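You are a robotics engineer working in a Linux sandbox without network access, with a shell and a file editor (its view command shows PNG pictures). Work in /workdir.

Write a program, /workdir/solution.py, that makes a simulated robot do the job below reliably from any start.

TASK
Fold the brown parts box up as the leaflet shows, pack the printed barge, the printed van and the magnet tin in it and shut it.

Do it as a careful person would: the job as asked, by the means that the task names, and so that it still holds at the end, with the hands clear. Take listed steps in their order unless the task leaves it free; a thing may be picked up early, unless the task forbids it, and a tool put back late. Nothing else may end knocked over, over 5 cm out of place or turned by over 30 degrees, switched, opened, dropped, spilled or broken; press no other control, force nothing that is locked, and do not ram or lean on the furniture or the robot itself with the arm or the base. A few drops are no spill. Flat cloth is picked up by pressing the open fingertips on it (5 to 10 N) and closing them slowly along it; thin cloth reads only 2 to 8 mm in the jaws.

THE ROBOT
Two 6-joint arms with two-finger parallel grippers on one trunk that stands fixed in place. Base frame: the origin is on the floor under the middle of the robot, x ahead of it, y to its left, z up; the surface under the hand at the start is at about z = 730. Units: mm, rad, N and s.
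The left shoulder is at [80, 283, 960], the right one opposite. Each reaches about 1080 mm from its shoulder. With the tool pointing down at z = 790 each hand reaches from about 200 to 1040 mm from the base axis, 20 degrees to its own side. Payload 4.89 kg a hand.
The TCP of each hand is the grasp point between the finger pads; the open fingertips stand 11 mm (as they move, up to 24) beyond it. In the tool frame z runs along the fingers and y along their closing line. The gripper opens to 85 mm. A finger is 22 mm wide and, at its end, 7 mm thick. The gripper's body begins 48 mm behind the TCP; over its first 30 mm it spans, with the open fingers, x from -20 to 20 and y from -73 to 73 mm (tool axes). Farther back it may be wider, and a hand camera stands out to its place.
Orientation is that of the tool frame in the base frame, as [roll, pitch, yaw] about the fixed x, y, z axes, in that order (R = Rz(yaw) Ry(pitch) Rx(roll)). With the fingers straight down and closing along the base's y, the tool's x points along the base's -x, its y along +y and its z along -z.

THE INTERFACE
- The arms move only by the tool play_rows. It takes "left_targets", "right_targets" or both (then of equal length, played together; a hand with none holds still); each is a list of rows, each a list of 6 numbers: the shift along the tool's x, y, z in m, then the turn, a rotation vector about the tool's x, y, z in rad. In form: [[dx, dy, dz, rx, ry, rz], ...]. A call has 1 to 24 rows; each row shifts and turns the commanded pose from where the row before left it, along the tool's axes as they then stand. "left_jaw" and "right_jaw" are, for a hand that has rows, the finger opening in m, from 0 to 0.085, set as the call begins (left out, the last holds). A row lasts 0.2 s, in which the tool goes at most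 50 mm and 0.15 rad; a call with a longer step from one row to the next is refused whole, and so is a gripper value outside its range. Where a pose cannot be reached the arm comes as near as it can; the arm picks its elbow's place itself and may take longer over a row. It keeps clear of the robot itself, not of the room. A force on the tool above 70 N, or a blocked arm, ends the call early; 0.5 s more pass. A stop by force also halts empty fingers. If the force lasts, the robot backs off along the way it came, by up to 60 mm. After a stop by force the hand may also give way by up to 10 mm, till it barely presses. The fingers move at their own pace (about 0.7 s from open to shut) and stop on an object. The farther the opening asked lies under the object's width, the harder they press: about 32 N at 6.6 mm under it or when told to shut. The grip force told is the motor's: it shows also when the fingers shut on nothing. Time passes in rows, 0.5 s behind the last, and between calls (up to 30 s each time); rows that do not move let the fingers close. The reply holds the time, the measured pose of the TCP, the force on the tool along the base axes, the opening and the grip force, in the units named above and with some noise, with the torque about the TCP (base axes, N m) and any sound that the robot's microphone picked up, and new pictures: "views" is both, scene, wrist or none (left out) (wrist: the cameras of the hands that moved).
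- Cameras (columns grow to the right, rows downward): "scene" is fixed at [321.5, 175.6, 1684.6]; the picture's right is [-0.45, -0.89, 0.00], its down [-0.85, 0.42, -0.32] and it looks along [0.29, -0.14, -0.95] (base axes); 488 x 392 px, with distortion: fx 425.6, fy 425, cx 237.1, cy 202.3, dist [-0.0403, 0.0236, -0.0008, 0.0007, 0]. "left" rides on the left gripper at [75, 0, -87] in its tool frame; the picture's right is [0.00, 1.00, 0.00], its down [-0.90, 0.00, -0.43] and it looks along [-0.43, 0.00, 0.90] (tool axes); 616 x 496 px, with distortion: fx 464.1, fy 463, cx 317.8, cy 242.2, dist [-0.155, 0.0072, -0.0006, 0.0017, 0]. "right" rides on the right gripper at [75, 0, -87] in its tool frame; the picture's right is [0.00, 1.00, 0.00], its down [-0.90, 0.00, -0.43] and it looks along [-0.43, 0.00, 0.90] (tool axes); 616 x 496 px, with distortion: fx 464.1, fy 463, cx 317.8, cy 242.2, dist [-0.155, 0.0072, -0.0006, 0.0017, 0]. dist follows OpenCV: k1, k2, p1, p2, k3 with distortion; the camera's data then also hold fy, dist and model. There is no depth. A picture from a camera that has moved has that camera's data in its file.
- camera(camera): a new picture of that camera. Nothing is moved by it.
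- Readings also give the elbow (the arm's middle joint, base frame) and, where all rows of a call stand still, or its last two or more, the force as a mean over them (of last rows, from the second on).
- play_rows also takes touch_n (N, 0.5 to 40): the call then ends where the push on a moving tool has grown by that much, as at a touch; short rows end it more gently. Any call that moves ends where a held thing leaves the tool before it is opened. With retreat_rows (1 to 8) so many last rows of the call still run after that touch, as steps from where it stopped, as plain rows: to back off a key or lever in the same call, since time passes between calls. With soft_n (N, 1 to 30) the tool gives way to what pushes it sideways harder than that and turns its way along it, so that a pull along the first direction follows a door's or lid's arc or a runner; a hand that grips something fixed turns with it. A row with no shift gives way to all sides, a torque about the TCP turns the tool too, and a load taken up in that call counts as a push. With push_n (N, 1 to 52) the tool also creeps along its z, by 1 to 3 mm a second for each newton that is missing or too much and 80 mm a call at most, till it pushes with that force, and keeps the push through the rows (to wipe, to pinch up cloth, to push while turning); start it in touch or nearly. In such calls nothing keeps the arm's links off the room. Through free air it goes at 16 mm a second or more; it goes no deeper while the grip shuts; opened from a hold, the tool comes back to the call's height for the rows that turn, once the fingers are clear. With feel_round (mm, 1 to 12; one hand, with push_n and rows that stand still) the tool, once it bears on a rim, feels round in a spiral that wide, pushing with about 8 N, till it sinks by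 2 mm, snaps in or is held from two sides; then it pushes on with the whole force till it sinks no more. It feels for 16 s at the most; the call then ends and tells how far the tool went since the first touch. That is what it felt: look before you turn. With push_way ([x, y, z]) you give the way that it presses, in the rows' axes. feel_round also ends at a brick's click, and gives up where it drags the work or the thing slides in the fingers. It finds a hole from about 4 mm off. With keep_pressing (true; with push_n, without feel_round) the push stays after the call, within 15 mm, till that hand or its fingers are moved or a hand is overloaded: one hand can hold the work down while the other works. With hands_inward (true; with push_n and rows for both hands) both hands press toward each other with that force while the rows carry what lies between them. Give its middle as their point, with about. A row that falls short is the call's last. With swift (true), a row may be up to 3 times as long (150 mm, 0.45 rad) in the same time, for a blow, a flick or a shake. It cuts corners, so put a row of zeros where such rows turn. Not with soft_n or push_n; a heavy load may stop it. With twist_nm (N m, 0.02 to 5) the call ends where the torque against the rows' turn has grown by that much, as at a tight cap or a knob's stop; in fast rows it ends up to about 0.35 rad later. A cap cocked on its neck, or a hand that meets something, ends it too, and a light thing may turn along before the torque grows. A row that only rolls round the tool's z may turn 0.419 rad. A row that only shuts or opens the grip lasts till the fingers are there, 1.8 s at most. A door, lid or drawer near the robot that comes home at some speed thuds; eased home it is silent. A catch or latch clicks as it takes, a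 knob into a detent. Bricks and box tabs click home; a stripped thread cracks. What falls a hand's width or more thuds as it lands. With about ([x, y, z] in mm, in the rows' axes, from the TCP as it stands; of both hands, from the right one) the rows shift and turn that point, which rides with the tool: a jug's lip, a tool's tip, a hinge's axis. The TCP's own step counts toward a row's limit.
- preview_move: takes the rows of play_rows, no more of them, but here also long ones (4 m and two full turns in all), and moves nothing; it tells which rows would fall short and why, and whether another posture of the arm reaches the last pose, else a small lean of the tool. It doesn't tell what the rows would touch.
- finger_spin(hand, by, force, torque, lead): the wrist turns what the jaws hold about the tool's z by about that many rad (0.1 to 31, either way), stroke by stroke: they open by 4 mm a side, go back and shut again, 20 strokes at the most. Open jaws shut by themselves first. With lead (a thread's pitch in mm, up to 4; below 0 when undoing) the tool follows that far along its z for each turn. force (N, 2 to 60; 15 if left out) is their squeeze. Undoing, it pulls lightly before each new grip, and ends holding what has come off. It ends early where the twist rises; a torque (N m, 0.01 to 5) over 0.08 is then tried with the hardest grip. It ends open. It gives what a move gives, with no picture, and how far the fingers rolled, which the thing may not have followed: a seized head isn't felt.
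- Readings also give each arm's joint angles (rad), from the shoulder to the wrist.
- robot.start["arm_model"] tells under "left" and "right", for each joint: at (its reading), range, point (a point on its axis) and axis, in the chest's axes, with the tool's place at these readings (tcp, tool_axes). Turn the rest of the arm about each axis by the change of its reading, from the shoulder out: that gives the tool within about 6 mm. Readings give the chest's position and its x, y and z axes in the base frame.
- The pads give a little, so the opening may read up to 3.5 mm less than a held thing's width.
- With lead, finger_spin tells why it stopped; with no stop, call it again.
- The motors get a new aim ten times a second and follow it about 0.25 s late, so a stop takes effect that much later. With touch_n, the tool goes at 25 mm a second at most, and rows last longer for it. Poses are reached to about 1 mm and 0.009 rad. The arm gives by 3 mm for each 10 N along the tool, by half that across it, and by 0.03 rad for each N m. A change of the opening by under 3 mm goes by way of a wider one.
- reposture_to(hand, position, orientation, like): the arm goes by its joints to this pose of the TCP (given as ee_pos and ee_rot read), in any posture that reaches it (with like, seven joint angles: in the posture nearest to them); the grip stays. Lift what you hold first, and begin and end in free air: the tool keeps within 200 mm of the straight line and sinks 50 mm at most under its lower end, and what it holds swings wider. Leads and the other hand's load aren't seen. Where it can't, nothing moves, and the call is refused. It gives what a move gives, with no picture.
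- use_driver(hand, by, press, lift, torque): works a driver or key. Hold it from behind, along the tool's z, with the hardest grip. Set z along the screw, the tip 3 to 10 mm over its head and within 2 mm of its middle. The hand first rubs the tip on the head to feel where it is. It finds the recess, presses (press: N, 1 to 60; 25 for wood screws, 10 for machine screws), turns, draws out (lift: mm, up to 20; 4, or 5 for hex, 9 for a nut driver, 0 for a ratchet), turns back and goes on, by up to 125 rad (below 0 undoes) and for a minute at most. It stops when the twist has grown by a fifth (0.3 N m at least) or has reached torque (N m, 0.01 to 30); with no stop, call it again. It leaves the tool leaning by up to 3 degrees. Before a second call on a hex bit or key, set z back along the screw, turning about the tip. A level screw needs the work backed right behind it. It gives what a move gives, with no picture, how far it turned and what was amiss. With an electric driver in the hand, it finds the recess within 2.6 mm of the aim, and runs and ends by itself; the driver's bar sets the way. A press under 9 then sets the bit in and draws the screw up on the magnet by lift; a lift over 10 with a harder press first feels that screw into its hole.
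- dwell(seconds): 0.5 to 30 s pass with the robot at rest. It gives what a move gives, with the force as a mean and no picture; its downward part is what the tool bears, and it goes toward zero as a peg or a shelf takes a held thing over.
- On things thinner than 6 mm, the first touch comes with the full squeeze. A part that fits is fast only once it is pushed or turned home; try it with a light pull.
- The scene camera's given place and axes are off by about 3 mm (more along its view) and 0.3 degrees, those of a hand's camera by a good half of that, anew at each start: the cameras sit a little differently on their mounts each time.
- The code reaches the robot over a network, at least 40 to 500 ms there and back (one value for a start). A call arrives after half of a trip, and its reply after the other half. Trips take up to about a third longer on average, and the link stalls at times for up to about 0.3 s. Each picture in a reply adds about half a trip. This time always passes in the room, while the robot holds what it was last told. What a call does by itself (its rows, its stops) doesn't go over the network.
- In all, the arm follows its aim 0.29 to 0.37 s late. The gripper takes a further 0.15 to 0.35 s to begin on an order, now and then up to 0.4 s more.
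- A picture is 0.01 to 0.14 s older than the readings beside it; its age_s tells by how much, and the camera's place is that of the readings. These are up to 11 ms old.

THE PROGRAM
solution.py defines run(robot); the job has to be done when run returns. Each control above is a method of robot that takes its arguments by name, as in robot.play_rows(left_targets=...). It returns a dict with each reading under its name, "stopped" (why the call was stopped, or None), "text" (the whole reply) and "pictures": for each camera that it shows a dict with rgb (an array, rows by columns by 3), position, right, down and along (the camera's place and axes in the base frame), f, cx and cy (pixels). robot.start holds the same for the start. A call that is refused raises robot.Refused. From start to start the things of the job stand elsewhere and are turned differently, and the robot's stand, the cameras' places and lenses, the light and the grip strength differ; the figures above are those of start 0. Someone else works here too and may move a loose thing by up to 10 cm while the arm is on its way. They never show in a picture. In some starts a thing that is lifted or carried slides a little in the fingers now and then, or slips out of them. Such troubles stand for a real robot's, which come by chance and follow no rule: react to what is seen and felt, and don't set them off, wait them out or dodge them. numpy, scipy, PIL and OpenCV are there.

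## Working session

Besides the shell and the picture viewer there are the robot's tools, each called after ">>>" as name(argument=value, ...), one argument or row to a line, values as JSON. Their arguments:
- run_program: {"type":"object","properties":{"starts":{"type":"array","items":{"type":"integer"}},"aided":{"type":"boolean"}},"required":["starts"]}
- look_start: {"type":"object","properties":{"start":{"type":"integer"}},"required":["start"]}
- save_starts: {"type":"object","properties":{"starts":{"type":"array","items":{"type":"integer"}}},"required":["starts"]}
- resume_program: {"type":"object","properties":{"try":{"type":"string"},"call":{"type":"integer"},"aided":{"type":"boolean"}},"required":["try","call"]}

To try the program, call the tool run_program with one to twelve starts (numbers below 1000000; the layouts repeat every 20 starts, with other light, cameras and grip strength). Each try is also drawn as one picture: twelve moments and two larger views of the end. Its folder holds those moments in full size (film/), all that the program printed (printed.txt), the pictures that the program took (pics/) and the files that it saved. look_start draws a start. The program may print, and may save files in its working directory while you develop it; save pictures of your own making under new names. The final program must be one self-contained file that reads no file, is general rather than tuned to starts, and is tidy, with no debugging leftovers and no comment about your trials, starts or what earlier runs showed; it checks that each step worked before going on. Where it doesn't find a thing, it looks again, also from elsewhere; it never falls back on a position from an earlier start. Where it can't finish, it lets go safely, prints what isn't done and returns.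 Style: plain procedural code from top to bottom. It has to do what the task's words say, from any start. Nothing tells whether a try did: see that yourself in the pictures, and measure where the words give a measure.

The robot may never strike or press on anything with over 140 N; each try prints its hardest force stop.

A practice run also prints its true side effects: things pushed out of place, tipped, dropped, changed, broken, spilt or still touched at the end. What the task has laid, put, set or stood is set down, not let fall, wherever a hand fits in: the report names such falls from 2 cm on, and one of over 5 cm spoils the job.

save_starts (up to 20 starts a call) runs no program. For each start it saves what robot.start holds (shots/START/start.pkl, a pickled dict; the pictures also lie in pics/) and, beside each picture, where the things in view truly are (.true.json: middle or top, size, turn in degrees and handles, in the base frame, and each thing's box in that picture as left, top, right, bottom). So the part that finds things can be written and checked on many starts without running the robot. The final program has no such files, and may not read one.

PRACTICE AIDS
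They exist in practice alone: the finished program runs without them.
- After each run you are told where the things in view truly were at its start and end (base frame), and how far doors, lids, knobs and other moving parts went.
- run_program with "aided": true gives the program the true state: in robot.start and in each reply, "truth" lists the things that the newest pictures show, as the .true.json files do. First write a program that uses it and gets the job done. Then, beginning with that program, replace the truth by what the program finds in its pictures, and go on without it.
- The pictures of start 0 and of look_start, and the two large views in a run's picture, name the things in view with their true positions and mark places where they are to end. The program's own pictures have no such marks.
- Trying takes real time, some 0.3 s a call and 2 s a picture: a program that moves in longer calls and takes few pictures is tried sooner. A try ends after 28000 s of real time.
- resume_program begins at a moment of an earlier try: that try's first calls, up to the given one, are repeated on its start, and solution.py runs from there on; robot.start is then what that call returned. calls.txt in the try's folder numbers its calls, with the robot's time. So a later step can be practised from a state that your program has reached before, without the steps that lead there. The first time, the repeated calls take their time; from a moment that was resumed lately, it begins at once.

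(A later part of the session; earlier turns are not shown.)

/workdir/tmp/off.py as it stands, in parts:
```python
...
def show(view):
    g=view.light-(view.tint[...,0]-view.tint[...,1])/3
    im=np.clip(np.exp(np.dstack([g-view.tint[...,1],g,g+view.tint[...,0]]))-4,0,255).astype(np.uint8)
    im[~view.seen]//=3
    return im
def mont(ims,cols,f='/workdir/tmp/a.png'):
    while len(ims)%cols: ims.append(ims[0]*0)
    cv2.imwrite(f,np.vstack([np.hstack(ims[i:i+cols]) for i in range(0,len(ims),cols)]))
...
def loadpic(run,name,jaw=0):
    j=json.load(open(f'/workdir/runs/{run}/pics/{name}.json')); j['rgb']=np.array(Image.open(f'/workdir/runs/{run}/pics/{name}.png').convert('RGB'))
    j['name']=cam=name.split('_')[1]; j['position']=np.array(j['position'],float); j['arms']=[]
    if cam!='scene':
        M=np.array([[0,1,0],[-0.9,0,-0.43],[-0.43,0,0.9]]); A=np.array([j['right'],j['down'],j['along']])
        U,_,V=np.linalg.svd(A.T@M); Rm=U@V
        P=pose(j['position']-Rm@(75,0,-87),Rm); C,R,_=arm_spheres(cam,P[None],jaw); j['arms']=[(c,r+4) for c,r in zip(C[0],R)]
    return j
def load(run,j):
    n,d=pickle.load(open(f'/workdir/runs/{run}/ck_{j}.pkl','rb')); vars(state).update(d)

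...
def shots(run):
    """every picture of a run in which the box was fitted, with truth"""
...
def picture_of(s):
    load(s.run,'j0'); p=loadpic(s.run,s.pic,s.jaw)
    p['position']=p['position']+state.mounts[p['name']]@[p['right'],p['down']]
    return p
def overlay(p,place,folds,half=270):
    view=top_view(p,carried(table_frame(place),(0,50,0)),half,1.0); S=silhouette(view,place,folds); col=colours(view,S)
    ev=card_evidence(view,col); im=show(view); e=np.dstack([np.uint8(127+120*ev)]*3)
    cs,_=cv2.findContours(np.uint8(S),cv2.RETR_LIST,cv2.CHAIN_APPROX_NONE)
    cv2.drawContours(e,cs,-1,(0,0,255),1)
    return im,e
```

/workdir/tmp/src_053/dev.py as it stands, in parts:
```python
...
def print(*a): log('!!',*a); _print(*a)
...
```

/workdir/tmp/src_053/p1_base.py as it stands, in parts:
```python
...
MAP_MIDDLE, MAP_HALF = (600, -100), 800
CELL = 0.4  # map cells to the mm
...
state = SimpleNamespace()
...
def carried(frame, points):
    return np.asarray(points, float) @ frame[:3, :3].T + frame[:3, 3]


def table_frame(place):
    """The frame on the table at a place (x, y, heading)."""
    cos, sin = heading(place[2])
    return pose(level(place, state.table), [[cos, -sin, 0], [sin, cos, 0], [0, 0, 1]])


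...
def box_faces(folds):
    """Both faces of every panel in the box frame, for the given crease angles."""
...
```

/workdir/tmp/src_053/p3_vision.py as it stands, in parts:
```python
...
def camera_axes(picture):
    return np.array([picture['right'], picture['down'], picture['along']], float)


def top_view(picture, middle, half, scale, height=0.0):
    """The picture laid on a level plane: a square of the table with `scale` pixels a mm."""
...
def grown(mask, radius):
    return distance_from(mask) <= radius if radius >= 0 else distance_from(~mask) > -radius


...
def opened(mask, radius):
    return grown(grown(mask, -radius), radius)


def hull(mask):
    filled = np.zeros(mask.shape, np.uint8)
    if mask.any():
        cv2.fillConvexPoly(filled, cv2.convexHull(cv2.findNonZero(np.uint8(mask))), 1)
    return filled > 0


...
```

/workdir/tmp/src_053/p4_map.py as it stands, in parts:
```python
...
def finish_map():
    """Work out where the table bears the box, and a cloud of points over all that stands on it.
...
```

```bash
cd /workdir && for s in 78 115 95; do echo "#### $s"; grep -B12 -A3 "passed its limit" runs/056_start$s/log.txt | cut -c1-220; done
```

```text
#### 78
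148 456s roll_front<fold_front l [ -1.1 -78.3  98.5] F[ 0.6 -2.2  3.3] op0.2 
149 458s roll_front<fold_front l [ -1.  -36.2  78.9] F[ 0.4 -2.3  2.2] op0.2 
150 461s roll_front<fold_front l [ -1.2 -24.7  35. ] F[0.1 2.2 3.2] op0.2 
151 463s roll_front<fold_front l [ -0.9 -26.9  33.5] F[2.2 6.2 2.3] op0.2 
152 465s roll_front<fold_front l [ -1.  -28.8  33.3] F[ 0.9 17.   5.6] op0.2 
153 466s roll_front<fold_front l [ -0.6 -31.4  33.5] F[-0.2 22.5  6.5] op0.2 
154 468s roll_front<fold_front l [ -0.5 -37.5  34.5] F[-0.1 20.7  5.6] op0.2 
155 470s roll_front<fold_front l [ -0.5 -42.5  35.1] F[ 2.5 21.6  7.1] op0.2 
156 472s roll_front<fold_front l [ -0.5 -47.2  34.8] F[ 0.4 20.7  7.4] op0.2 
157 474s roll_front<fold_front l [ -0.9 -48.2  34.7] F[ 2.1 27.9  5.5] op0.2 
158 475s roll_front<fold_front l [ -1.1 -49.5  34.4] F[ 1.8 33.8  8.5] op0.2  heard: click, click
159 479s roll_front<fold_front l [ -2.  -50.   27.2] F[ 4.6 20.6 28.2] op0.2 
160 480s retreat<unpin<fold_front r [-1.  56.5 29.5] F[ 0.  -0.1  1.2] op0.0 stopped in row 3 (left hand): the force on the tool passed its limit at 70 N (the readings are from after the 
!! fold_front: stopped in row 3 (left hand): the force on the tool passed its limit at 70 N (the readings are from after the stop); the commanded pose is now the measured one
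161 484s retreat<let_go l [ -2.2 -41.9 115.3] F[ 0.1 -0.2  0.2] op0.2 
162 487s retreat<let_go r [ -2.1 102.7 105.2] F[-0.9 -0.9 -0.1] op0.0 
163 493s retreat<glide<travel l [429.8 -26.  284.8] F[0.3 0.2 0.3] op0.2 
#### 115
200 714s retreat<glide<travel l [ 2.1 84.7 92.5] F[ 0.3 -0.4 -0.5] op0.2 
201 717s pin<begin<fold_front l [ 0.3 53.1 34.7] F[-0.1 -0.4 -0.9] op0.2 
202 719s pin<begin<fold_front l [ 0.4 53.4 28.3] F[-8.8 -1.6 31.7] op0.2 
203 725s retreat<glide<travel r [  -2.4 -101.1  230.5] F[ 0.  -0.5  0.3] op0.0 
204 727s retreat<glide<travel r [  -2.4 -101.1  230.5] F[-0.5  0.3  0.2] op0.0 
205 CAM right look_from<begin<fold_front lbe=87 lfe=87 ls=92 rbe=86 rfe=88 rs=92
   fit 0.93 [ 465.6 -145.1  322.9] {} 0.2s
   SEE right True  err [0.6 1.9] -0.1
206 730s retreat<glide<travel r [   0.3 -169.8   91.1] F[0.7 0.  0. ] op0.0 
207 732s retreat<glide<lift_edge r [   2.  -172.8   31.1] F[-0.2 -0.6  0.6] op0.0 
208 735s touch_table<lift_edge<roll_front r [   0.1 -172.7   24. ] F[-0.6  0.9  0.6] op0.0 stopped in row 12 (right hand): the force on the tool changed by as much as was asked; the commanded pose now 
209 736s lift_edge<roll_front<fold_front r [   0.4 -173.1   23.9] F[0.3 0.4 1.9] op0.0 
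210 738s push_and_lift<lift_edge<roll_front r [   1.4 -168.7   25. ] F[ 0.  -0.5  3.8] op0.0 stopped in row 5 (right hand): the force on the tool passed its limit at 70 N (the readings are from after the
!! fold_front: stopped in row 5 (right hand): the force on the tool passed its limit at 70 N (the readings are from after the stop); the commanded pose is now the measured one
211 742s retreat<let_go r [  -0.2 -168.9  114.1] F[-0.2 -0.4 -1. ] op0.0 
212 743s retreat<unpin<let_go l [ 1.  53.6 41.6] F[-0.6  0.9 -0.3] op0.2 
213 747s retreat<let_go l [ -0.3 100.8 119.3] F[-0.9 -0.2  0.6] op0.2 
#### 95
28 118s retreat<glide<travel r [219.4 117.4  90. ] F[-0.3  0.2 -0.4] op30.5 
29 122s set_down<shift_item<make_room r [216.8 119.9  26.8] F[ 0.  -0.6  1.2] op30.5 stopped in row 18 (right hand): the force on the tool changed by as much as was asked; the commanded pose now 
30 124s set_down<shift_item<make_room r [216.8 119.9  26.8] F[-0.1 -0.1  0.2] op39.3 
31 127s retreat<set_down<shift_item r [217.1 119.2 108.1] F[ 0.1 -0.6 -0.1] op39.3 
32 132s retreat<glide<travel r [ 194.8 -442.5  319.4] F[ 0.1 -0.3  0.2] op39.3 
33 133s retreat<glide<travel r [ 194.9 -442.4  319.4] F[-0.3  0.9 -0.9] op39.3 
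34 139s retreat<glide<travel r [  77.3 -176.4  180.4] F[ 0.1  0.8 -0.4] op0.2 
35 144s retreat<glide<travel r [  6.2 -15.8  96.6] F[0.4 0.1 1.2] op0.2 
36 150s retreat<glide<travel l [-233.5  262.5  177.8] F[-0.2  0.2 -0.4] op0.0 
37 153s retreat<glide<travel l [ -0.1 140.1 100.2] F[-0.1 -0.3 -0.2] op0.0 
38 157s slide_box<make_room r [  4.8 -16.   28.6] F[1.3 0.  1. ] op0.2 stopped in row 20 (right hand): the force on the tool changed by as much as was asked; the commanded pose now 
39 162s slide_box<make_room l [  0.  139.6  28.6] F[1.  0.3 0.8] op0.0 stopped in row 21 (left hand): the force on the tool changed by as much as was asked; the commanded pose now l
40 164s slide_box<make_room l [ -9.9 157.9  28.5] F[-1.3 -0.2  3. ] op0.0 r [-0.7  4.2 28.4] F[-0.5 -2.3  4.1] op0.2 stopped in row 6 (right hand): the force on the tool passed its limit at 70 N (the readings are from af
!! fold_side: stopped in row 6 (right hand): the force on the tool passed its limit at 70 N (the readings are from after the stop); the commanded pose is now the measured one
41 167s retreat<let_go l [ -9.5 176.5 116.4] F[ 0.1 -0.6  0.4] op0.0 
42 170s retreat<let_go r [ 17.1   5.2 114.9] F[-0.4  0.3  0.4] op0.2 
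43 176s retreat<glide<travel l [-567.2  442.2  289.1] F[-0.5  0.3 -0.5] op0.0 
```

```bash
cd /workdir && cat src/p3_vision.py; cat tmp/off.py; ls runs/056_start78/pics | head -80 | tr '\n' ' '; tail -3 runs/056_start78/calls.txt | cut -c1-300; cat runs/056_start78/printed.txt | cut -c1-250
```

```text
# -------------------------------------------------------------------------------------- vision

def camera_axes(picture):
    return np.array([picture['right'], picture['down'], picture['along']], float)


def top_view(picture, middle, half, scale, height=0.0):
    """The picture laid on a level plane: a square of the table with `scale` pixels a mm."""
    camera, axes = np.array(picture['position'], float), camera_axes(picture)
    lens = np.array([[picture['f'], 0, picture['cx']], [0, picture['fy'], picture['cy']], [0, 0, 1]])
    size = int(2 * half * scale)
    corner = np.array(middle[:2], float) - half
    plane = state.table + height
    to_ray = axes @ np.column_stack([[1 / scale, 0, 0], [0, 1 / scale, 0], level(corner, plane) - camera])
    columns, rows = np.meshgrid(np.arange(size), np.arange(size))
    rays = np.dstack([columns, rows, np.ones_like(rows)]) @ to_ray.T
    u, v = cv2.initUndistortRectifyMap(lens, np.array(picture['dist'], float), np.linalg.inv(to_ray),
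                                       np.eye(3), (size, size), cv2.CV_32FC1)
    rgb = np.asarray(picture['rgb'], np.float32)
    seen = (np.hypot(rays[..., 0], rays[..., 1]) < 1.15 * rays[..., 2]) & (u > 2) & (v > 2)
    seen &= (u < rgb.shape[1] - 3) & (v < rgb.shape[0] - 3)
    rays = unit(rays).astype(np.float32)
    for centre, radius in picture['arms']:
        toward = (axes @ (centre - camera)).astype(np.float32)
        if toward[2] > radius:
            seen &= rays @ toward < np.sqrt(toward @ toward - radius ** 2)
    logs = np.log(cv2.remap(cv2.GaussianBlur(rgb, (0, 0), 0.7), u, v, cv2.INTER_LINEAR) + 4)
    return SimpleNamespace(camera=camera, corner=corner, scale=scale, plane=plane, seen=seen,
                           light=logs.mean(2), tint=logs[..., :2] - logs[..., 1:])


def view_pixels(view, points):
    """Where points in space show in a top view."""
    stretch = (view.camera[2] - view.plane) / np.maximum(view.camera[2] - points[..., 2:], 20)
    return (view.camera[:2] + (points[..., :2] - view.camera[:2]) * stretch - view.corner) * view.scale


def disc(radius):
    size = 2 * int(round(radius)) + 1
    return cv2.getStructuringElement(cv2.MORPH_ELLIPSE, (size, size))


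def distance_from(mask):
    return cv2.distanceTransform(np.uint8(~mask), cv2.DIST_L2, 5)


def grown(mask, radius):
    return distance_from(mask) <= radius if radius >= 0 else distance_from(~mask) > -radius


def closed(mask, radius):
    return grown(grown(mask, radius), -radius)


def opened(mask, radius):
    return grown(grown(mask, -radius), radius)


def hull(mask):
    filled = np.zeros(mask.shape, np.uint8)
    if mask.any():
        cv2.fillConvexPoly(filled, cv2.convexHull(cv2.findNonZero(np.uint8(mask))), 1)
    return filled > 0


def silhouette(view, place, folds, panels=PANELS):
    mask = np.zeros(view.seen.shape, np.uint8)
    frame, faces = table_frame(place), box_faces(folds)
    for name in panels:
        for face in view_pixels(view, carried(frame, faces[name])):
            cv2.fillPoly(mask, [np.int32(np.round(face * 16))], 1, cv2.LINE_8, 4)
    return mask.astype(bool)


def search_box(picture, middle, half):
    """Rough places of the box: the best match of its outline, either way round."""
    view = top_view(picture, middle, half + 290, 0.25)
    warmth = view.tint.sum(2)
    warmth = np.clip(warmth - np.percentile(warmth[view.seen], 25), 0.15, 0.5)
    warmth[~view.seen] = 0.3
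    expected = middle if state.box is None else state.box
    stencil = SimpleNamespace(**vars(view))
    stencil.corner, stencil.seen = np.array(expected[:2]) - 290, np.zeros((145, 145), bool)
    matches = []
    for angle in range(0, 360, 5):
        inside = silhouette(stencil, (*expected[:2], angle), state.folds)
        rim, ring = inside & ~grown(inside, -7), grown(inside, 5) & ~inside
        template = 0.7 * rim / rim.sum() + 0.3 * inside / inside.sum() - ring / ring.sum()
        _, score, _, at = cv2.minMaxLoc(cv2.matchTemplate(warmth, np.float32(template), cv2.TM_CCORR))
        matches.append((score, *(view.corner + 290 + np.array(at) / view.scale), angle))
    best = max(matches)
    turned = max(match for match in matches if abs(wrapped(match[3] - best[3])) > 150)
    return np.array(best[1:]), np.array(turned[1:])


def colours(view, inside):
    """The tints of the card and of the table round it, and the table's brightness."""
    core = grown(inside, -6 * view.scale) & view.seen
    ring = grown(inside, 45 * view.scale) & ~grown(inside, 8 * view.scale) & view.seen
    if min(core.sum(), ring.sum()) < 2000 * view.scale ** 2:
        return None
    warmth = view.tint.sum(2)
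    ring &= warmth <= np.percentile(warmth[ring], 70)
    return SimpleNamespace(card=np.median(view.tint[core], 0), table=np.median(view.tint[ring], 0),
                           light=np.median(view.light[ring]))


def card_share(view, colour):
    """How far each pixel's tint lies from the table's (0) toward the card's (1), and how far aside."""
    contrast = colour.card - colour.table
    relative = view.tint - colour.table
    return relative @ contrast / (contrast @ contrast), abs(relative @ unit([-contrast[1], contrast[0]]))


def card_evidence(view, colour):
    """+1 where the view shows card, -1 where it shows the table, 0 where it shows neither.

    Beyond the table's edge nothing counts, for the floor has the card's colour.
    """
    share, aside = card_share(view, colour)
    known = view.seen & (aside < 0.15) & (view.light > colour.light - 1.3)
    table = opened(known & (share < 0.3) & (view.light > colour.light - 0.45), 7 * view.scale)
    return np.float32(np.clip(3 * (share - 0.5), -1, 1) * (known & hull(table)))


def climb(score, values, strides, toll):
    """Improve values by ever shorter strides, each of which has to gain more than its toll."""
    best = score(values)
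    for size in (6, 3, 1.5, 0.7, 0.3):
        improved = True
        while improved:
            improved = False
            for stride in np.vstack([strides, -strides]) * size:
                trial = score(values + stride)
                if trial > best + toll * size:
                    values, best, improved = values + stride, trial, True
    return values


def fit_box(picture, place, folds, loose=()):
    """Fit the box to its silhouette, and tell how well its edge agrees.

    The place comes from the firm part of the outline.  The `loose` creases then keep their angles
    unless the picture speaks against them; a half raised lid is always fitted.
    """
    near = picture['position'][2] < state.table + 700
    view = top_view(picture, carried(table_frame(place), (0, 50, 0)), 270, 1.0 if near else 0.6)
    colour = colours(view, silhouette(view, place, folds))
    if colour is None or (colour.card - colour.table).sum() < 0.2:
        return SimpleNamespace(place=place, folds=folds, agreement=0.0)
    evidence = card_evidence(view, colour)
    springy = ['lid'] if 0 < folds.get('lid', 0) < 60 else []
    names = [*loose, *(name for name in springy if name not in loose)]
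    angles = expected = np.array([folds.get(name, 0) for name in names], float)
    tolls = np.array([200 * (name not in springy) for name in names]) * view.scale ** 2
    turns = np.eye(len(names))
    strides = np.diag([1, 1, 0.35])
    strides[2, :2] = heading(place[2]) * 0.3

    def outline(place, angles):
        return silhouette(view, place, {**folds, **dict(zip(names, angles))})

    def merit(angles):
        return evidence[outline(place, angles)].sum() - tolls @ np.minimum(abs(angles - expected) / 8, 1)

    for _ in range(2 if names else 1):
        inside, firm = outline(place, angles), evidence.copy()
        for turn in np.vstack([turns, -turns]) * 8:
            firm[grown(opened(outline(place, angles + turn) != inside, 1), 8 * view.scale)] = 0
        place = climb(lambda trial: firm[outline(trial, angles)].sum(), np.array(place, float), strides, 2)
        choices = [[angle, *(range(0, 91, 18) if name in loose else ())] for name, angle in zip(names, expected)]
        angles = climb(merit, max(np.array(list(product(*choices))), key=merit), 2 * turns, 12)
    inside = outline(place, angles)
    within = evidence[grown(inside, -1 * view.scale) & ~grown(inside, -5 * view.scale)]
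    beyond = evidence[grown(inside, 5 * view.scale) & ~grown(inside, 1 * view.scale)]
    agreement = (within.sum() - beyond.sum()) / (abs(within).sum() + abs(beyond).sum() + 200)
    return SimpleNamespace(place=place, folds={**folds, **dict(zip(names, angles))},
                           agreement=agreement, colour=colour)


import sys,glob,pickle,json,time,numpy as np,cv2
np.set_printoptions(suppress=True,precision=1,linewidth=200)
exec(''.join(open(f).read() for f in sorted(glob.glob('/workdir/src/p[0-9]*.py'))))
def start(k):
    s=pickle.load(open(f'/workdir/shots/{k}/start.pkl','rb'))
    state.reading=s; state.table=730.; state.box=None; state.folds={}
    pic=dict(s['pictures']['scene'])
    pic['arms']=[(c,r+4) for h in HANDS for C,R,_ in [spheres_now(h)] for c,r in zip(C[0],R)]
    t=json.load(open(f'/workdir/shots/{k}/pics/000_scene.true.json')); t=t['things'] if isinstance(t,dict) else t
    return pic,{x['name']:x for x in t}
def show(view):
    g=view.light-(view.tint[...,0]-view.tint[...,1])/3
    im=np.clip(np.exp(np.dstack([g-view.tint[...,1],g,g+view.tint[...,0]]))-4,0,255).astype(np.uint8)
    im[~view.seen]//=3
    return im
def mont(ims,cols,f='/workdir/tmp/a.png'):
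    while len(ims)%cols: ims.append(ims[0]*0)
    cv2.imwrite(f,np.vstack([np.hstack(ims[i:i+cols]) for i in range(0,len(ims),cols)]))
def setup(k):
    pic,T=start(k); pic['name']='scene'
    b=max([fit_box(pic,p,{}) for p in search_box(pic,(550,0),550)],key=lambda x:x.agreement)
    tr=T['brown parts box']; off=np.array(tr['centre'][:2])-b.place[:2]
    pic['position']=np.array(pic['position'])+level(off); state.box=b.place+level(off); state.colours={'scene':b.colour}
    for n in ('bare','covered','leaflets','mat'): setattr(state,n,np.zeros((640,640),bool))
    add_to_map(pic); finish_map()
    return pic,T
NAMES={'van':'printed van','tin':'magnet tin','barge':'printed barge'}

from PIL import Image
def loadpic(run,name,jaw=0):
    j=json.load(open(f'/workdir/runs/{run}/pics/{name}.json')); j['rgb']=np.array(Image.open(f'/workdir/runs/{run}/pics/{name}.png').convert('RGB'))
    j['name']=cam=name.split('_')[1]; j['position']=np.array(j['position'],float); j['arms']=[]
    if cam!='scene':
        M=np.array([[0,1,0],[-0.9,0,-0.43],[-0.43,0,0.9]]); A=np.array([j['right'],j['down'],j['along']])
        U,_,V=np.linalg.svd(A.T@M); Rm=U@V
        P=pose(j['position']-Rm@(75,0,-87),Rm); C,R,_=arm_spheres(cam,P[None],jaw); j['arms']=[(c,r+4) for c,r in zip(C[0],R)]
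    return j
def load(run,j):
    n,d=pickle.load(open(f'/workdir/runs/{run}/ck_{j}.pkl','rb')); vars(state).update(d)

import re
AB={'rs':'right side','ls':'left side','rfe':'right front ear','rbe':'right back ear','lfe':'left front ear','lbe':'left back ear','fw':'front wall','wt':'wall top','iw':'inner wall','bw':'back wall','l':'lid','lf':'flap','rlw':'right wing','llw':'left wing'}
def shots(run):
    """every picture of a run in which the box was fitted, with truth"""
    L=open(f'/workdir/runs/{run}/log.txt').read().split('\n')
    pics=[p.split('/')[-1][:-4] for p in sorted(glob.glob(f'/workdir/runs/{run}/pics/*.png')) if '/000_' not in p]
    out=[];k=-1;T={};job=0;fits=[];jaw={}
    for l in L:
        m=re.match(r'\d+ \d+s \S+ (l|r) .*op([\d.]+)',l)
        if m: jaw[m.group(1)]=float(m.group(2))
        if 'CHECKPOINT' in l: job+=1
        if ' CAM ' in l:
            k+=1; fits=[]; who=l.split()[3] if len(l.split())>3 else ''; call=int(l.split()[0])
            T.update({AB[w.split('=')[0]]:float(w.split('=')[1]) for w in l.split() if '=' in w})
        if l.startswith('   fit'):
            fits.append((float(l.split()[1]),np.array(l[l.find('[')+1:l.find(']')].split(),float)))
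        if l.startswith('   SEE') and 'True' in l and 'err' in l and job>0:
            e=np.r_[np.array(l[l.find('[')+1:l.find(']')].split(),float),float(l.split()[-1])]
            p=max(fits,key=lambda f:f[0])[1]
            cam=pics[k].split('_')[1]
            out.append(SimpleNamespace(run=run,pic=pics[k],call=call,job=job,who=who,folds=dict(T),true=p-e,err=e,agree=max(f[0] for f in fits),jaw=jaw.get(cam[0],0),cam=cam))
    return out
def picture_of(s):
    load(s.run,'j0'); p=loadpic(s.run,s.pic,s.jaw)
    p['position']=p['position']+state.mounts[p['name']]@[p['right'],p['down']]
    return p
def overlay(p,place,folds,half=270):
    view=top_view(p,carried(table_frame(place),(0,50,0)),half,1.0); S=silhouette(view,place,folds); col=colours(view,S)
    ev=card_evidence(view,col); im=show(view); e=np.dstack([np.uint8(127+120*ev)]*3)
    cs,_=cv2.findContours(np.uint8(S),cv2.RETR_LIST,cv2.CHAIN_APPROX_NONE)
    cv2.drawContours(e,cs,-1,(0,0,255),1)
    return im,e
000_left.json 000_left.png 000_right.json 000_right.png 000_scene.json 000_scene.png 007_scene.json 007_scene.png 010_left.json 010_left.png 014_left.json 014_left.png 020_right.json 020_right.png 023_scene.json 023_scene.png 026_left.json 026_left.png 032_right.json 032_right.png 041_left.json 041_left.png 071_left.json 071_left.png 079_right.json 079_right.png 105_left.json 105_left.png 113_left.json 113_left.png 137_left.json 137_left.png 144_right.json 144_right.png 167_left.json 167_left.png 175_left.json 175_left.png 206_scene.json 206_scene.png 208_left.json 208_left.png 218_left.json 218_left.png 226_left.json 226_left.png 249_left.json 249_left.png 255_right.json 255_right.png 278_left.json 278_left.png 284_right.json 284_right.png 302_left.json 302_left.png 309_right.json 309_right.png 326_scene.json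 326_scene.png 328_left.json 328_left.png 334_right.json 334_right.png 351_scene.json 351_scene.png 353_left.json 353_left.png 355_left.json 355_left.png 373_left.json 373_left.png 379_right.json 379_right.png 338 1025.0 s play_rows
339 1026.6 s play_rows
340 1029.7 s play_rows
fold_front: stopped in row 3 (left hand): the force on the tool passed its limit at 70 N (the readings are from after the stop); the commanded pose is now the measured one
raise_back_wall: the lid would not come up
raise_back_wall: the lid would not come up
raise_back_wall: the lid would not come up
84, in go
    persevere(*job[1:]); checkpoint('j%d'%i)
    ~~~~~~~~~^^^^^^^^^^
  File "solution.py", line 1872, in persevere
    return action(*arguments)
  File "solution.py", line 1721, in raise_back_wall
    raise Trouble('the lid would not come up')
<run_path>.Trouble: the lid would not come up
```

```bash
cd /workdir && cat > tmp/v1.py <<'E'
exec(open('/workdir/tmp/off.py').read())
S=shots('056_start78')
for s in S: print(s.pic,s.call,s.job,s.who[:40],s.err,s.agree)
s=[s for s in S if s.call==238][0]
p=picture_of(s); load('056_start78','j7')
print(state.box,s.true,state.folds)
a=overlay(p,s.true,state.folds); b=overlay(p,s.true+s.err,state.folds)
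raw=cv2.resize(p['rgb'][...,::-1],(540,540))
mont([raw,a[0],a[1],b[1]],2)
E
python3 tmp/v1.py
```

```text
041_left 28 1 look_from<begin<fold_side [-0.1 -0.4 -0.1] 0.95
071_left 51 1 look_from<look_down<inspect [-0.3 -0.4 -0.2] 0.94
079_right 57 2 look_from<begin<fold_side [-3.1  0.7 -0.7] 0.95
105_left 78 2 look_from<look_down<inspect [ 0.2  0.1 -0.1] 0.93
113_left 85 3 look_from<begin<fold_ears [ 0.  -0.6 -0.1] 0.94
137_left 105 3 look_from<look_down<inspect [-1.3  0.1 -0.1] 0.93
144_right 111 4 look_from<begin<fold_ears [-4.   1.2 -0.6] 0.94
167_left 131 4 look_from<look_down<inspect [-1.5 -0.4 -0.1] 0.92
175_left 138 5 look_from<begin<fold_front [-0.4 -0.2 -0.6] 0.94
206_scene 166 5 look_again [-2.  -0.8  0.6] 0.74
208_left 168 5 look_from<look_down<inspect [-1.9 -1.   0.4] 0.94
218_left 177 6 look_from<look_down<inspect [-0.8 -0.1 -0.4] 0.95
226_left 184 6 look_from<begin<fold_wing [-0.  -0.8 -0.4] 0.96
249_left 205 6 look_from<look_down<inspect [ 0.5  1.  -0.1] 0.94
255_right 211 7 look_from<begin<fold_wing [-4.4  0.8  0.2] 0.84
278_left 232 7 look_from<look_down<inspect [-0.4  0.3  0.2] 0.95
284_right 238 8 look_from<begin<lift_flap [4.5 9.7 0.8] 0.79
302_left 255 8 look_from<look_down<inspect [-0.8  0.   0.1] 0.93
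309_right 261 9 look_from<begin<raise_back_wall [ 0.8  2.8 -0.2] 0.92
326_scene 277 9 look_again [1.6 0.6 0.2] 0.74
328_left 279 9 look_from<look_down<inspect [ 0.1 -0.  -0.3] 0.93
334_right 285 9 look_from<begin<raise_back_wall [0.9 3.5 0.5] 0.81
351_scene 301 9 look_again [2.3 1.  0.5] 0.62
353_left 303 9 look_from<look_down<inspect [-0.2 -0.2 -0.5] 0.93
373_left 322 9 look_from<look_down<inspect [-0.8  0.8  0.3] 0.91
379_right 328 9 look_from<begin<raise_back_wall [-2.1  1.2  0.6] 0.81Traceback (most recent call last):
  File "/workdir/tmp/v1.py", line 5, in <module>
    p=picture_of(s); load('056_start78','j7')
  File "<string>", line 65, in picture_of
ValueError: matmul: Input operand 1 has a mismatch in its core dimension 0, with gufunc signature (n?,k),(k,m?)->(n?,m?) (size 2 is different from 3)
```

View /workdir/tmp/a.png

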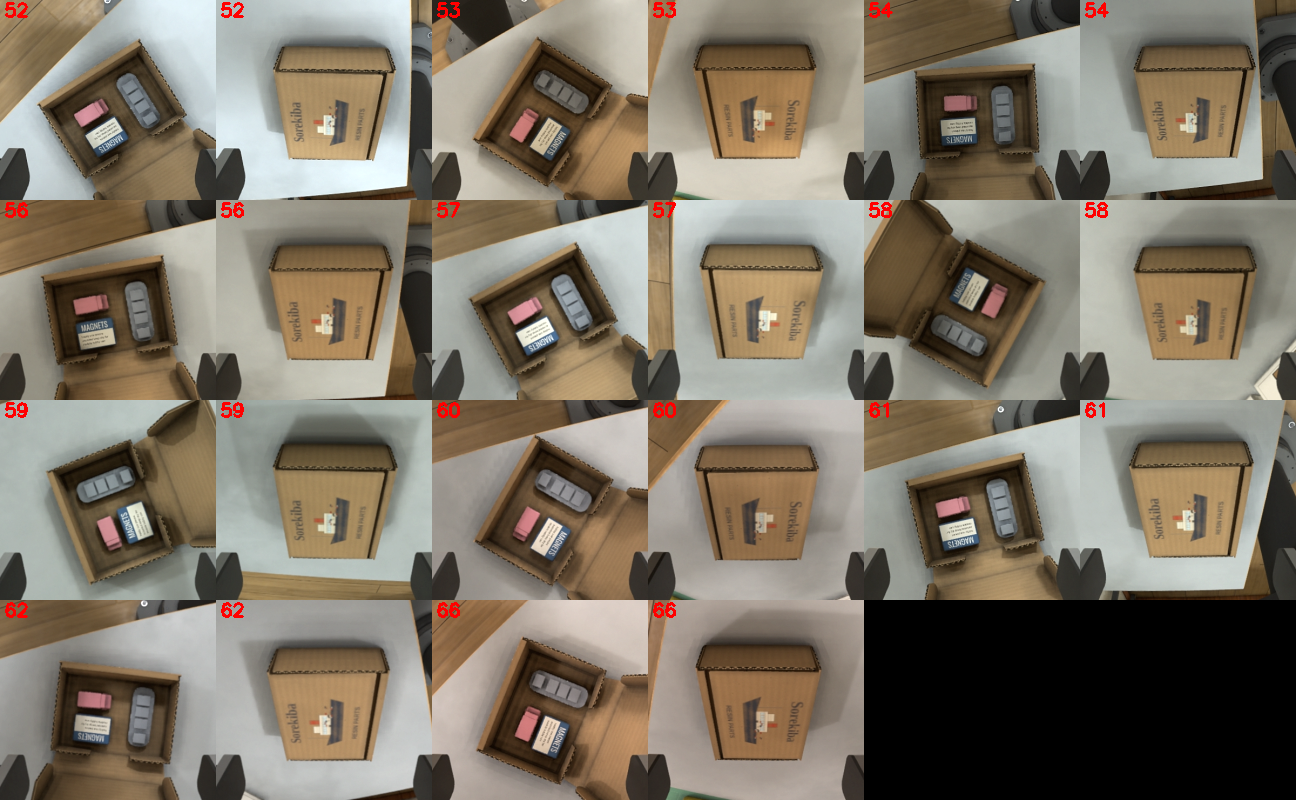

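```bash
cd /workdir && sed -i "s/state.mounts\[p\['name'\]\]@\[p\['right'\],p\['down'\]\]/state.mounts[p['name']]@camera_axes(p)/" tmp/off.py && python3 tmp/v1.py | tail -3; grep CAL runs/056_start*/log.txt | cut -c1-220
```

```text
373_left 322 9 look_from<look_down<inspect [-0.8  0.8  0.3] 0.91
379_right 328 9 look_from<begin<raise_back_wall [-2.1  1.2  0.6] 0.81
[647.6  54.3 126.2] [648.  54. 126.] {'right side': 91, 'right front ear': 89, 'right back ear': 89, 'left side': 91, 'left front ear': 89, 'left back ear': 89, 'front wall': 89, 'wall top': 86, 'inner wall': 93, 'right wing': 96, 'left wing': 96}
runs/056_start115/log.txt:   CAL {'scene': array([0., 0., 0.]), 'left': array([ 1.4,  2.5, -0.5]), 'right': array([-0.6,  1. , -0.3])}  err [0.8 1.2] 0.2
runs/056_start63/log.txt:   CAL {'scene': array([0., 0., 0.]), 'left': array([ 0.6,  0.3, -0.1]), 'right': array([ 0.8,  0.4, -1.3])}  err [ 0.2 -0.6] 0.3
runs/056_start72/log.txt:   CAL {'scene': array([0., 0., 0.]), 'left': array([ 3. , -0.4, -5. ]), 'right': array([ 0.7,  1. , -0.3])}  err [1.  0.2] 0.1
runs/056_start73/log.txt:   CAL {'scene': array([0., 0., 0.]), 'left': array([-0.6,  0.8, -1.5]), 'right': array([ 4.1, -0.3,  0.1])}  err [-0.8 -0.7] -0.3
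runs/056_start75/log.txt:   CAL {'scene': array([0., 0., 0.]), 'left': array([-2.7,  2.8, -0.5]), 'right': array([-0.2,  2.4, -1.6])}  err [ 0.7 -0.5] 0.0
runs/056_start77/log.txt:   CAL {'scene': array([0., 0., 0.]), 'left': array([ 3.3,  0.6, -4.9]), 'right': array([ 0.7, -1.9, -5. ])}  err [-1.6  1.9] -0.4
runs/056_start78/log.txt:   CAL {'scene': array([0., 0., 0.]), 'left': array([-0.8,  0. , -2.4]), 'right': array([ 2.5,  4.1, -2.6])}  err [-0.1  0.6] -0.1
runs/056_start79/log.txt:   CAL {'scene': array([0., 0., 0.]), 'left': array([-0.5,  1.4, -0.3]), 'right': array([ 3.5,  2.6, -2.8])}  err [1.4 0.4] 0.4
runs/056_start93/log.txt:   CAL {'scene': array([0., 0., 0.]), 'left': array([ 0.8,  2.3, -2.2]), 'right': array([ 1.1,  1.1, -4.1])}  err [-0.1 -1. ] -0.1
runs/056_start95/log.txt:   CAL {'scene': array([0., 0., 0.]), 'left': array([ 1. ,  4.2, -2.8]), 'right': array([ 0.3,  0.5, -1.1])}  err [1.4 0.9] 0.1
```

View /workdir/tmp/a.png

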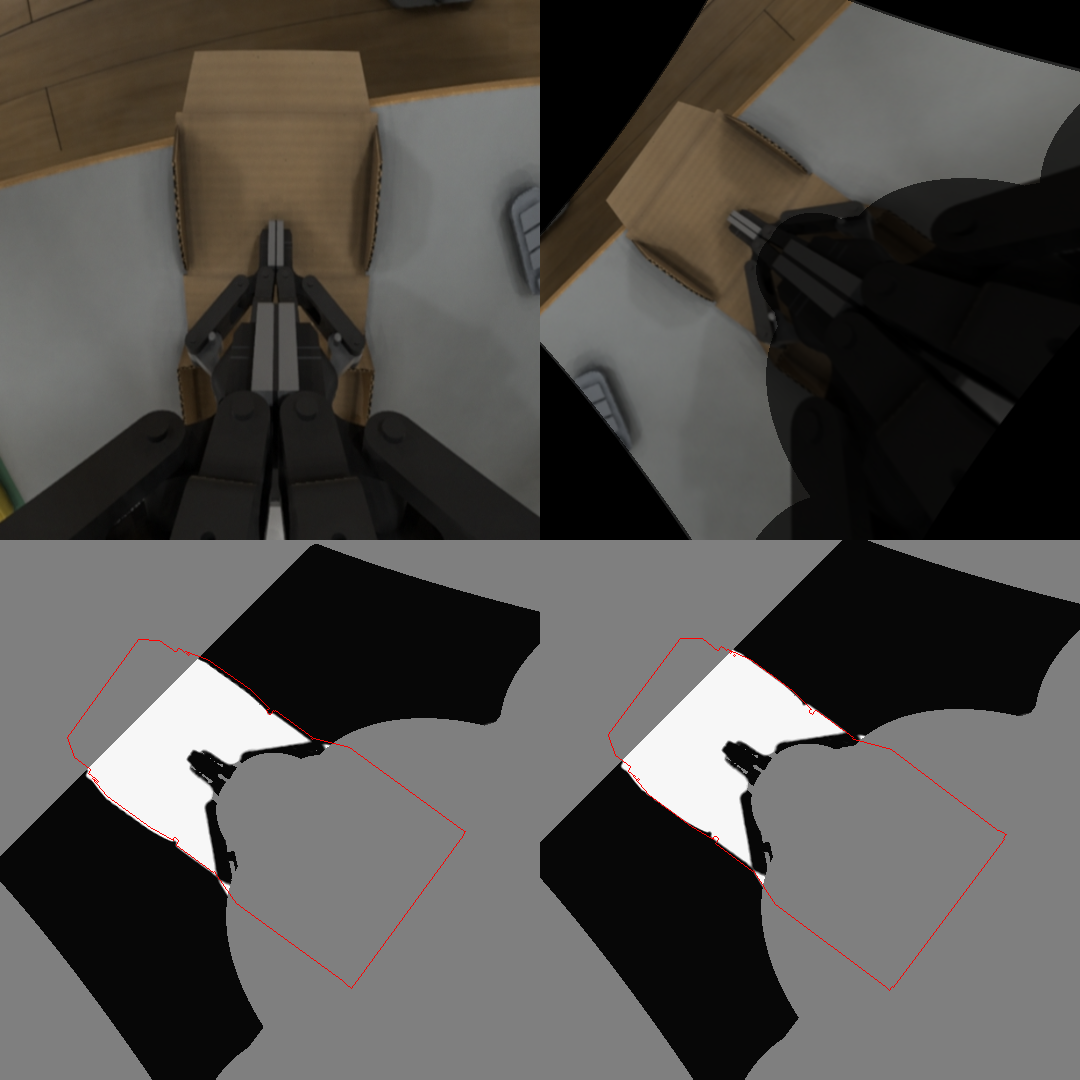

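```bash
cd /workdir && cat src/p4_map.py; grep -n "PLACE" runs/056_start78/log.txt; cat > tmp/v2.py <<'E'
exec(open('/workdir/tmp/off.py').read())
run=sys.argv[1]
load(run,sys.argv[2])
print([k for k in vars(state)])
p=loadpic(run,[x.split('/')[-1][:-4] for x in sorted(glob.glob(f'/workdir/runs/{run}/pics/*scene.png'))][2]); p['position']=p['position']+state.mounts['scene']@camera_axes(p)
v=top_view(p,MAP_MIDDLE,MAP_HALF,CELL); im=show(v)
m=np.zeros((*state.bare.shape,3),np.uint8); m[state.support]=(90,90,90); m[state.bare]=(200,200,200); m[state.covered&~state.bare]=(40,100,160); m[state.leaflets]=(255,0,0); m[state.mat]=(0,160,0)
for t in (0,12):
    cs,_=cv2.findContours(np.uint8(state.room>t),cv2.RETR_LIST,cv2.CHAIN_APPROX_NONE); cv2.drawContours(im,cs,-1,(0,0,255),1);cv2.drawContours(m,cs,-1,(0,0,255),1)
for f in box_faces(state.folds).values():
    q=np.int32((carried(table_frame(state.box),f[0])[:,:2]-MAP_MIDDLE+MAP_HALF)*CELL); cv2.polylines(im,[q],1,(0,255,255)); cv2.polylines(m,[q],1,(0,255,255))
mont([im,m],2)
E
python3 tmp/v2.py 056_start78 j7
```

```text
def part_with(mask, seed, least):
    """The connected parts of a mask that share at least so many cells with the seed."""
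    _, labels = cv2.connectedComponents(np.uint8(mask), connectivity=4)
    return mask & np.isin(labels, np.flatnonzero(np.bincount(labels[seed], minlength=1) >= least))


def slope(view, blur):
    """The change of brightness for each mm."""
    return np.hypot(*np.gradient(cv2.GaussianBlur(view.light, (0, 0), blur * view.scale))) * view.scale


def add_to_map(picture):
    """Note where this picture shows bare table, the green mat and printed leaflets."""
    colour = state.colours[picture['name']]
    view = top_view(picture, MAP_MIDDLE, MAP_HALF, CELL)
    box = silhouette(view, state.box, state.folds)
    tint, light, change = view.tint - colour.table, view.light - colour.light, slope(view, 2.5)
    plain = view.seen & (abs(tint).max(2) < 0.11) & (light > -0.6) & (change < 0.004)
    seed = grown(box, 30 * CELL) | grown(state.bare, -40 * CELL)
    bare = grown(part_with(grown(plain, -3 * CELL), seed, 300 * CELL ** 2), 6 * CELL)
    pale = view.seen & (abs(tint).max(2) < 0.2) & (light > -0.35) & ~bare
    printed = (change > 0.012) & grown(opened(pale, 8 * CELL), 8 * CELL) & ~grown(box, 15 * CELL)
    leaflet = opened(closed(printed, 45 * CELL) & ~opened(bare, 10 * CELL), 48 * CELL)
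    state.bare |= bare
    state.covered |= grown(box, 8 * CELL)
    state.leaflets |= grown(leaflet, 20 * CELL) & ~bare & ~box
    state.mat |= opened(view.seen & (tint[..., 0] < -0.25) & (tint[..., 1] > 0), 8 * CELL)


def finish_map():
    """Work out where the table bears the box, and a cloud of points over all that stands on it.

    Only the broad part round the box counts as room: past a narrow neck, the grey may be a wall's.
    """
    mat = closed(state.mat, 120 * CELL)
    taken = mat | (state.leaflets & ~state.bare)
    support = closed(state.bare | state.covered, 50 * CELL) & hull(state.bare) & ~taken
    state.support = part_with(opened(support, 25 * CELL), state.covered, 1)
    beyond = distance_from(part_with(opened(support, 110 * CELL), state.covered, 1)) / CELL
    state.room = distance_from(~state.support | (beyond > 42)) / CELL
    state.gap = distance_from(taken) / CELL
    height = np.where(grown(mat, -15 * CELL), np.where(beyond < 230, 40, 200), 0.0)
    height = np.where(state.leaflets & ~state.bare & (beyond < 330), np.minimum(1.4 * beyond, 270), height)
    rows, columns = np.nonzero(height[::4, ::4] > 0)
    xy = np.column_stack([columns, rows]) * 4 / CELL + np.subtract(MAP_MIDDLE, MAP_HALF)
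    state.scenery = cKDTree(np.column_stack([xy, state.table + height[::4, ::4][rows, columns]]))


def on_map(layer, points):
    cells = np.round((np.asarray(points)[..., :2] - np.subtract(MAP_MIDDLE, MAP_HALF)) * CELL).astype(int)
    cells = np.clip(cells, 0, len(layer) - 1)
    return layer[cells[..., 1], cells[..., 0]]


def item_evidence(view, colour):
    """For each item, how much each pixel looks like it, from 0 to 1.

    The van is pink, the tin blue with a white label, and the barge a bluer grey than the table;
    on the box's floor, any grey will do.
    """
    tint, light, mm = view.tint - colour.table, view.light - colour.light, view.scale
    red, yellow = tint[..., 0], tint[..., 1]
    lit = view.seen & (light > -1.5)
    pink = lit & (red > 0.2) & (yellow < 0.4 * red)
    blue = opened(lit & (red + yellow < -0.19) & (yellow < -0.09), 1.5 * mm)
    grey = lit & (abs(tint).max(2) < 0.14)
    label = grey & (light - cv2.morphologyEx(light, cv2.MORPH_OPEN, disc(20 * mm)) > 0.3)
    tin = closed(blue | (opened(label, 8 * mm) & grown(blue, 28 * mm)), 16 * mm)
    cold = np.clip(-cv2.GaussianBlur(red + yellow, (0, 0), 1.0 * mm) / 0.065, -0.5, 1.3)
    barge = np.where(silhouette(view, state.box, state.folds, ['floor']),
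                     lit & ~pink & (card_share(view, colour)[0] < 0.5), cold * (grey & (light > -0.8)))
    return {'van': pink, 'tin': tin, 'barge': barge * ~grown(tin, 8 * mm)}


def find_items(picture, names, middle, half, scale, least):
    """The places of those of these items that the picture shows on the table."""
    view = top_view(picture, middle, half, scale, height=11)
    reach = int(65 * scale)
    xs, ys = np.meshgrid(*[np.arange(-reach, reach + 1) / scale] * 2)
    cells = np.dstack(np.meshgrid(*[np.arange(len(view.seen))] * 2)) / scale + view.corner
    possible = on_map(grown(state.support, 40 * CELL), cells) & view.seen
    found, evidence = {}, item_evidence(view, state.colours[picture['name']])
    for name in names:
        length, width, _ = ITEMS[name][0]
        matches = []
        for angle in range(0, 180, 3):
            cos, sin = heading(angle)
            outside = np.maximum(abs(xs * cos + ys * sin) - length / 2, abs(ys * cos - xs * sin) - width / 2)
            inside = np.clip(0.5 - outside / 4, 0, 1)
            ring = np.clip(1 - abs(outside - 11) / 9, 0, 1)
            scores = cv2.filter2D(np.float32(evidence[name]), -1, inside / inside.sum() - ring / ring.sum())
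            _, score, _, at = cv2.minMaxLoc(scores * possible)
            matches.append((score, *(view.corner + np.array(at) / scale), angle))
        if max(matches)[0] > least:
            found[name] = np.array(max(matches)[1:])
    return found


84:   PLACE [599.9  47.6 126.9] [0. 0. 0.] 0s
265:   PLACE [616.1  53.  126.4] [0. 0. 0.] 0s
267:   PLACE [646.1  53.  126.4] [30.  0.  0.] 0s
414:   PLACE [671.1  70.  125.7] [0. 0. 0.] 0s
449:   PLACE [682.8  88.8 125.5] [-15.   0.   0.] 3s
['aim', 'zero', 'mounts', 'table', 'box', 'clicks', 'folds', 'items', 'colours', 'plan', 'packed', 'unsure', 'shunned', 'load', 'carrier', 'pinning', 'scenery', 'bare', 'covered', 'leaflets', 'mat', 'support', 'room', 'gap']
```

View /workdir/tmp/a.png

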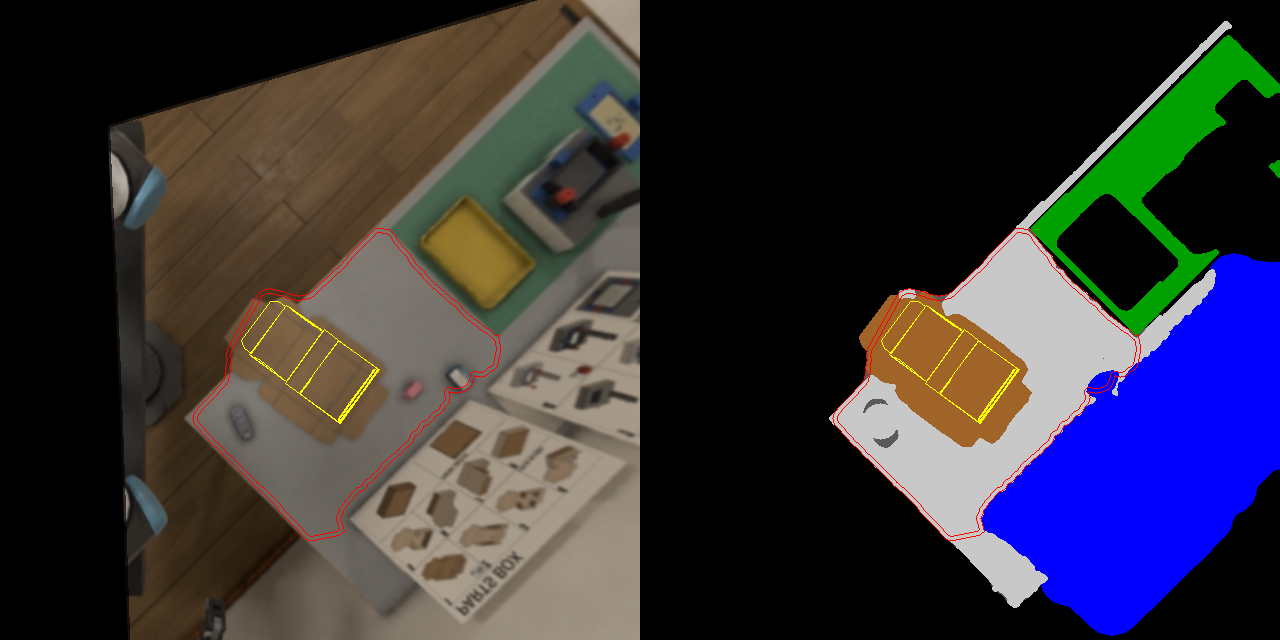

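```bash
cd /workdir && echo "flap sweep end force:"; for f in runs/0{44,56}_start*/log.txt; do grep -m1 -A1 "retreat<glide<raise_back_wall" $f | tail -1 | cut -c1-90; done; echo "table touch z:"; cat runs/0{44,56}_start*/log.txt | grep "touch_table<lift_edge" | sed 's/.*\[\s*\([-0-9.]*\)\s\+\([-0-9.]*\)\s\+\([-0-9.]*\)\s*\] F.*/\3/' | sort -n | awk '{a[NR]=$1} END{print NR,a[1],a[int(NR*.05)],a[int(NR/2)],a[int(NR*.95)],a[NR-2],a[NR-1],a[NR]}'
cat > tmp/v3.py <<'E'
exec(open('/workdir/tmp/off.py').read())
ims=[]
for ck in sorted(glob.glob('/workdir/runs/0[3-5]*/ck_j0.pkl')):
    run=ck.split('/')[-2]
    if int(run[:3])<38: continue
    load(run,'j0')
    if not hasattr(state,'mat'): continue
    finish_map(); old=state.support.copy()
    H=hull(opened(state.bare,20*CELL))
    lost=old&~grown(H,3*CELL)&state.covered
    print(run,int(lost.sum()/CELL**2),int((old&~grown(H,3*CELL)).sum()/CELL**2),end=' | ')
E
python3 tmp/v3.py
```

```text
flap sweep end force:
280 870s raise_back_wall l [  0.1 236.8  50.4] F[0.8 3.1 0.8] op0.0 
357 1143s raise_back_wall l [  0.6 236.3  51.6] F[-1.7  3.1  0.6] op0.0 
241 721s raise_back_wall l [ -0.1 235.7  50.7] F[-0.6  2.5  0.5] op0.3 
241 737s raise_back_wall l [ -1.3 235.7  52.5] F[-0.4  2.5  1.7] op0.3 
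269 812s raise_back_wall l [ -1.1 236.4  51.2] F[-0.3  3.8  1.5] op0.0 
270 855s raise_back_wall l [  0.  237.3  51.1] F[-1.4  2.8  0.8] op0.0 
260 822s raise_back_wall r [ -0.5 235.3  49.9] F[-0.7  3.1  1.8] op0.1 
244 792s raise_back_wall l [  0.1 235.   50.9] F[1.5 3.2 1.5] op0.0 
343 1105s raise_back_wall l [ -0.3 238.   50.7] F[-0.9  3.8  1.3] op0.1 
256 774s raise_back_wall l [ -0.2 234.7  48.8] F[-0.   3.4 -0.5] op0.2 
278 917s raise_back_wall r [ -0.7 235.9  49.5] F[-1.1  2.5  0.7] op0.0 
262 820s raise_back_wall l [  0.1 236.3  50.6] F[-0.2  3.7  1.3] op0.0 
439 1501s raise_back_wall l [ -0.6 235.4  50.7] F[1.2 2.8 0.6] op0.2 
331 1036s raise_back_wall r [ -0.4 236.   51.5] F[-1.1  2.9  1.2] op0.0 
293 923s raise_back_wall l [  1.4 236.5  50.9] F[-0.7  2.9  0.5] op0.3 
297 949s raise_back_wall l [ -1.9 237.8  50. ] F[-0.3  3.3  1.7] op0.3 
343 1177s raise_back_wall l [  0.  236.6  51.5] F[1.5 2.7 0.3] op0.0 
303 1001s raise_back_wall l [  1.2 238.1  51.1] F[0.5 3.9 2.7] op0.0 
264 792s raise_back_wall r [  0.6 233.6  51.6] F[ 0.3 -0.5  1.4] op0.0 
288 944s raise_back_wall l [  0.2 235.7  51.2] F[-0.2  3.9  1.2] op0.0 
282 882s raise_back_wall r [  0.4 236.6  51.8] F[0.3 3.6 0.7] op0.0 
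348 1161s raise_back_wall l [  0.7 236.2  50.4] F[-0.5  3.1  1.1] op0.0 
table touch z:
135 23.7 23.7 24. 24.3 24.4 26.3 27.3
038_start14 0 87 | 038_start15 0 37 | 038_start16 0 0 | 038_start18 0 1881 | 038_start19 0 0 | 038_start20 0 0 | 038_start3 0 2118 | 038_start4 0 56 | 038_start7 0 0 | 038_start9 0 6 | 039_start21 0 156 | 039_start25 0 0 | 039_start26 0 6 | 039_start28 0 0 | 039_start30 0 562 | 039_start31 0 6 | 039_start32 0 0 | 039_start33 0 56 | 039_start37 0 256 | 039_start38 0 924 | 039_start39 0 3956 | 039_start4 0 56 | 040_start21 0 93 | 040_start25 0 0 | 040_start26 0 24 | 040_start28 0 0 | 040_start30 0 6 | 040_start31 0 6 | 040_start37 0 312 | 040_start38 0 231 | 041_start21 0 74 | 041_start25 0 0 | 041_start26 0 6 | 041_start28 0 0 | 041_start30 0 199 | 041_start31 0 437 | 041_start37 0 293 | 041_start38 0 231 | 042_start21 0 74 | 042_start25 0 0 | 042_start26 0 62 | 042_start28 0 0 | 042_start30 0 149 | 042_start31 0 49 | 042_start37 0 243 | 042_start38 0 231 | 043_start21 0 74 | 043_start22 0 1568 | 043_start24 0 6 | 043_start25 0 0 | 043_start26 0 62 | 043_start28 0 0 | 043_start30 0 243 | 043_start31 0 6 | 043_start33 0 62 | 043_start37 0 0 | 043_start38 0 231 | 043_start39 0 2606 | 044_start21 0 74 | 044_start22 0 1493 | 044_start25 0 0 | 044_start26 0 6 | 044_start27 0 24 | 044_start28 0 0 | 044_start29 0 31 | 044_start30 0 81 | 044_start33 0 24 | 044_start34 0 24 | 044_start38 0 1068 | 044_start39 0 2931 | 056_start115 0 3168 | 056_start63 0 237 | 056_start72 0 43 | 056_start73 618 1737 | 056_start75 0 143 | 056_start77 0 31 | 056_start78 14968 16549 | 056_start79 0 0 | 056_start93 0 543 | 056_start95 0 12 | 
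```

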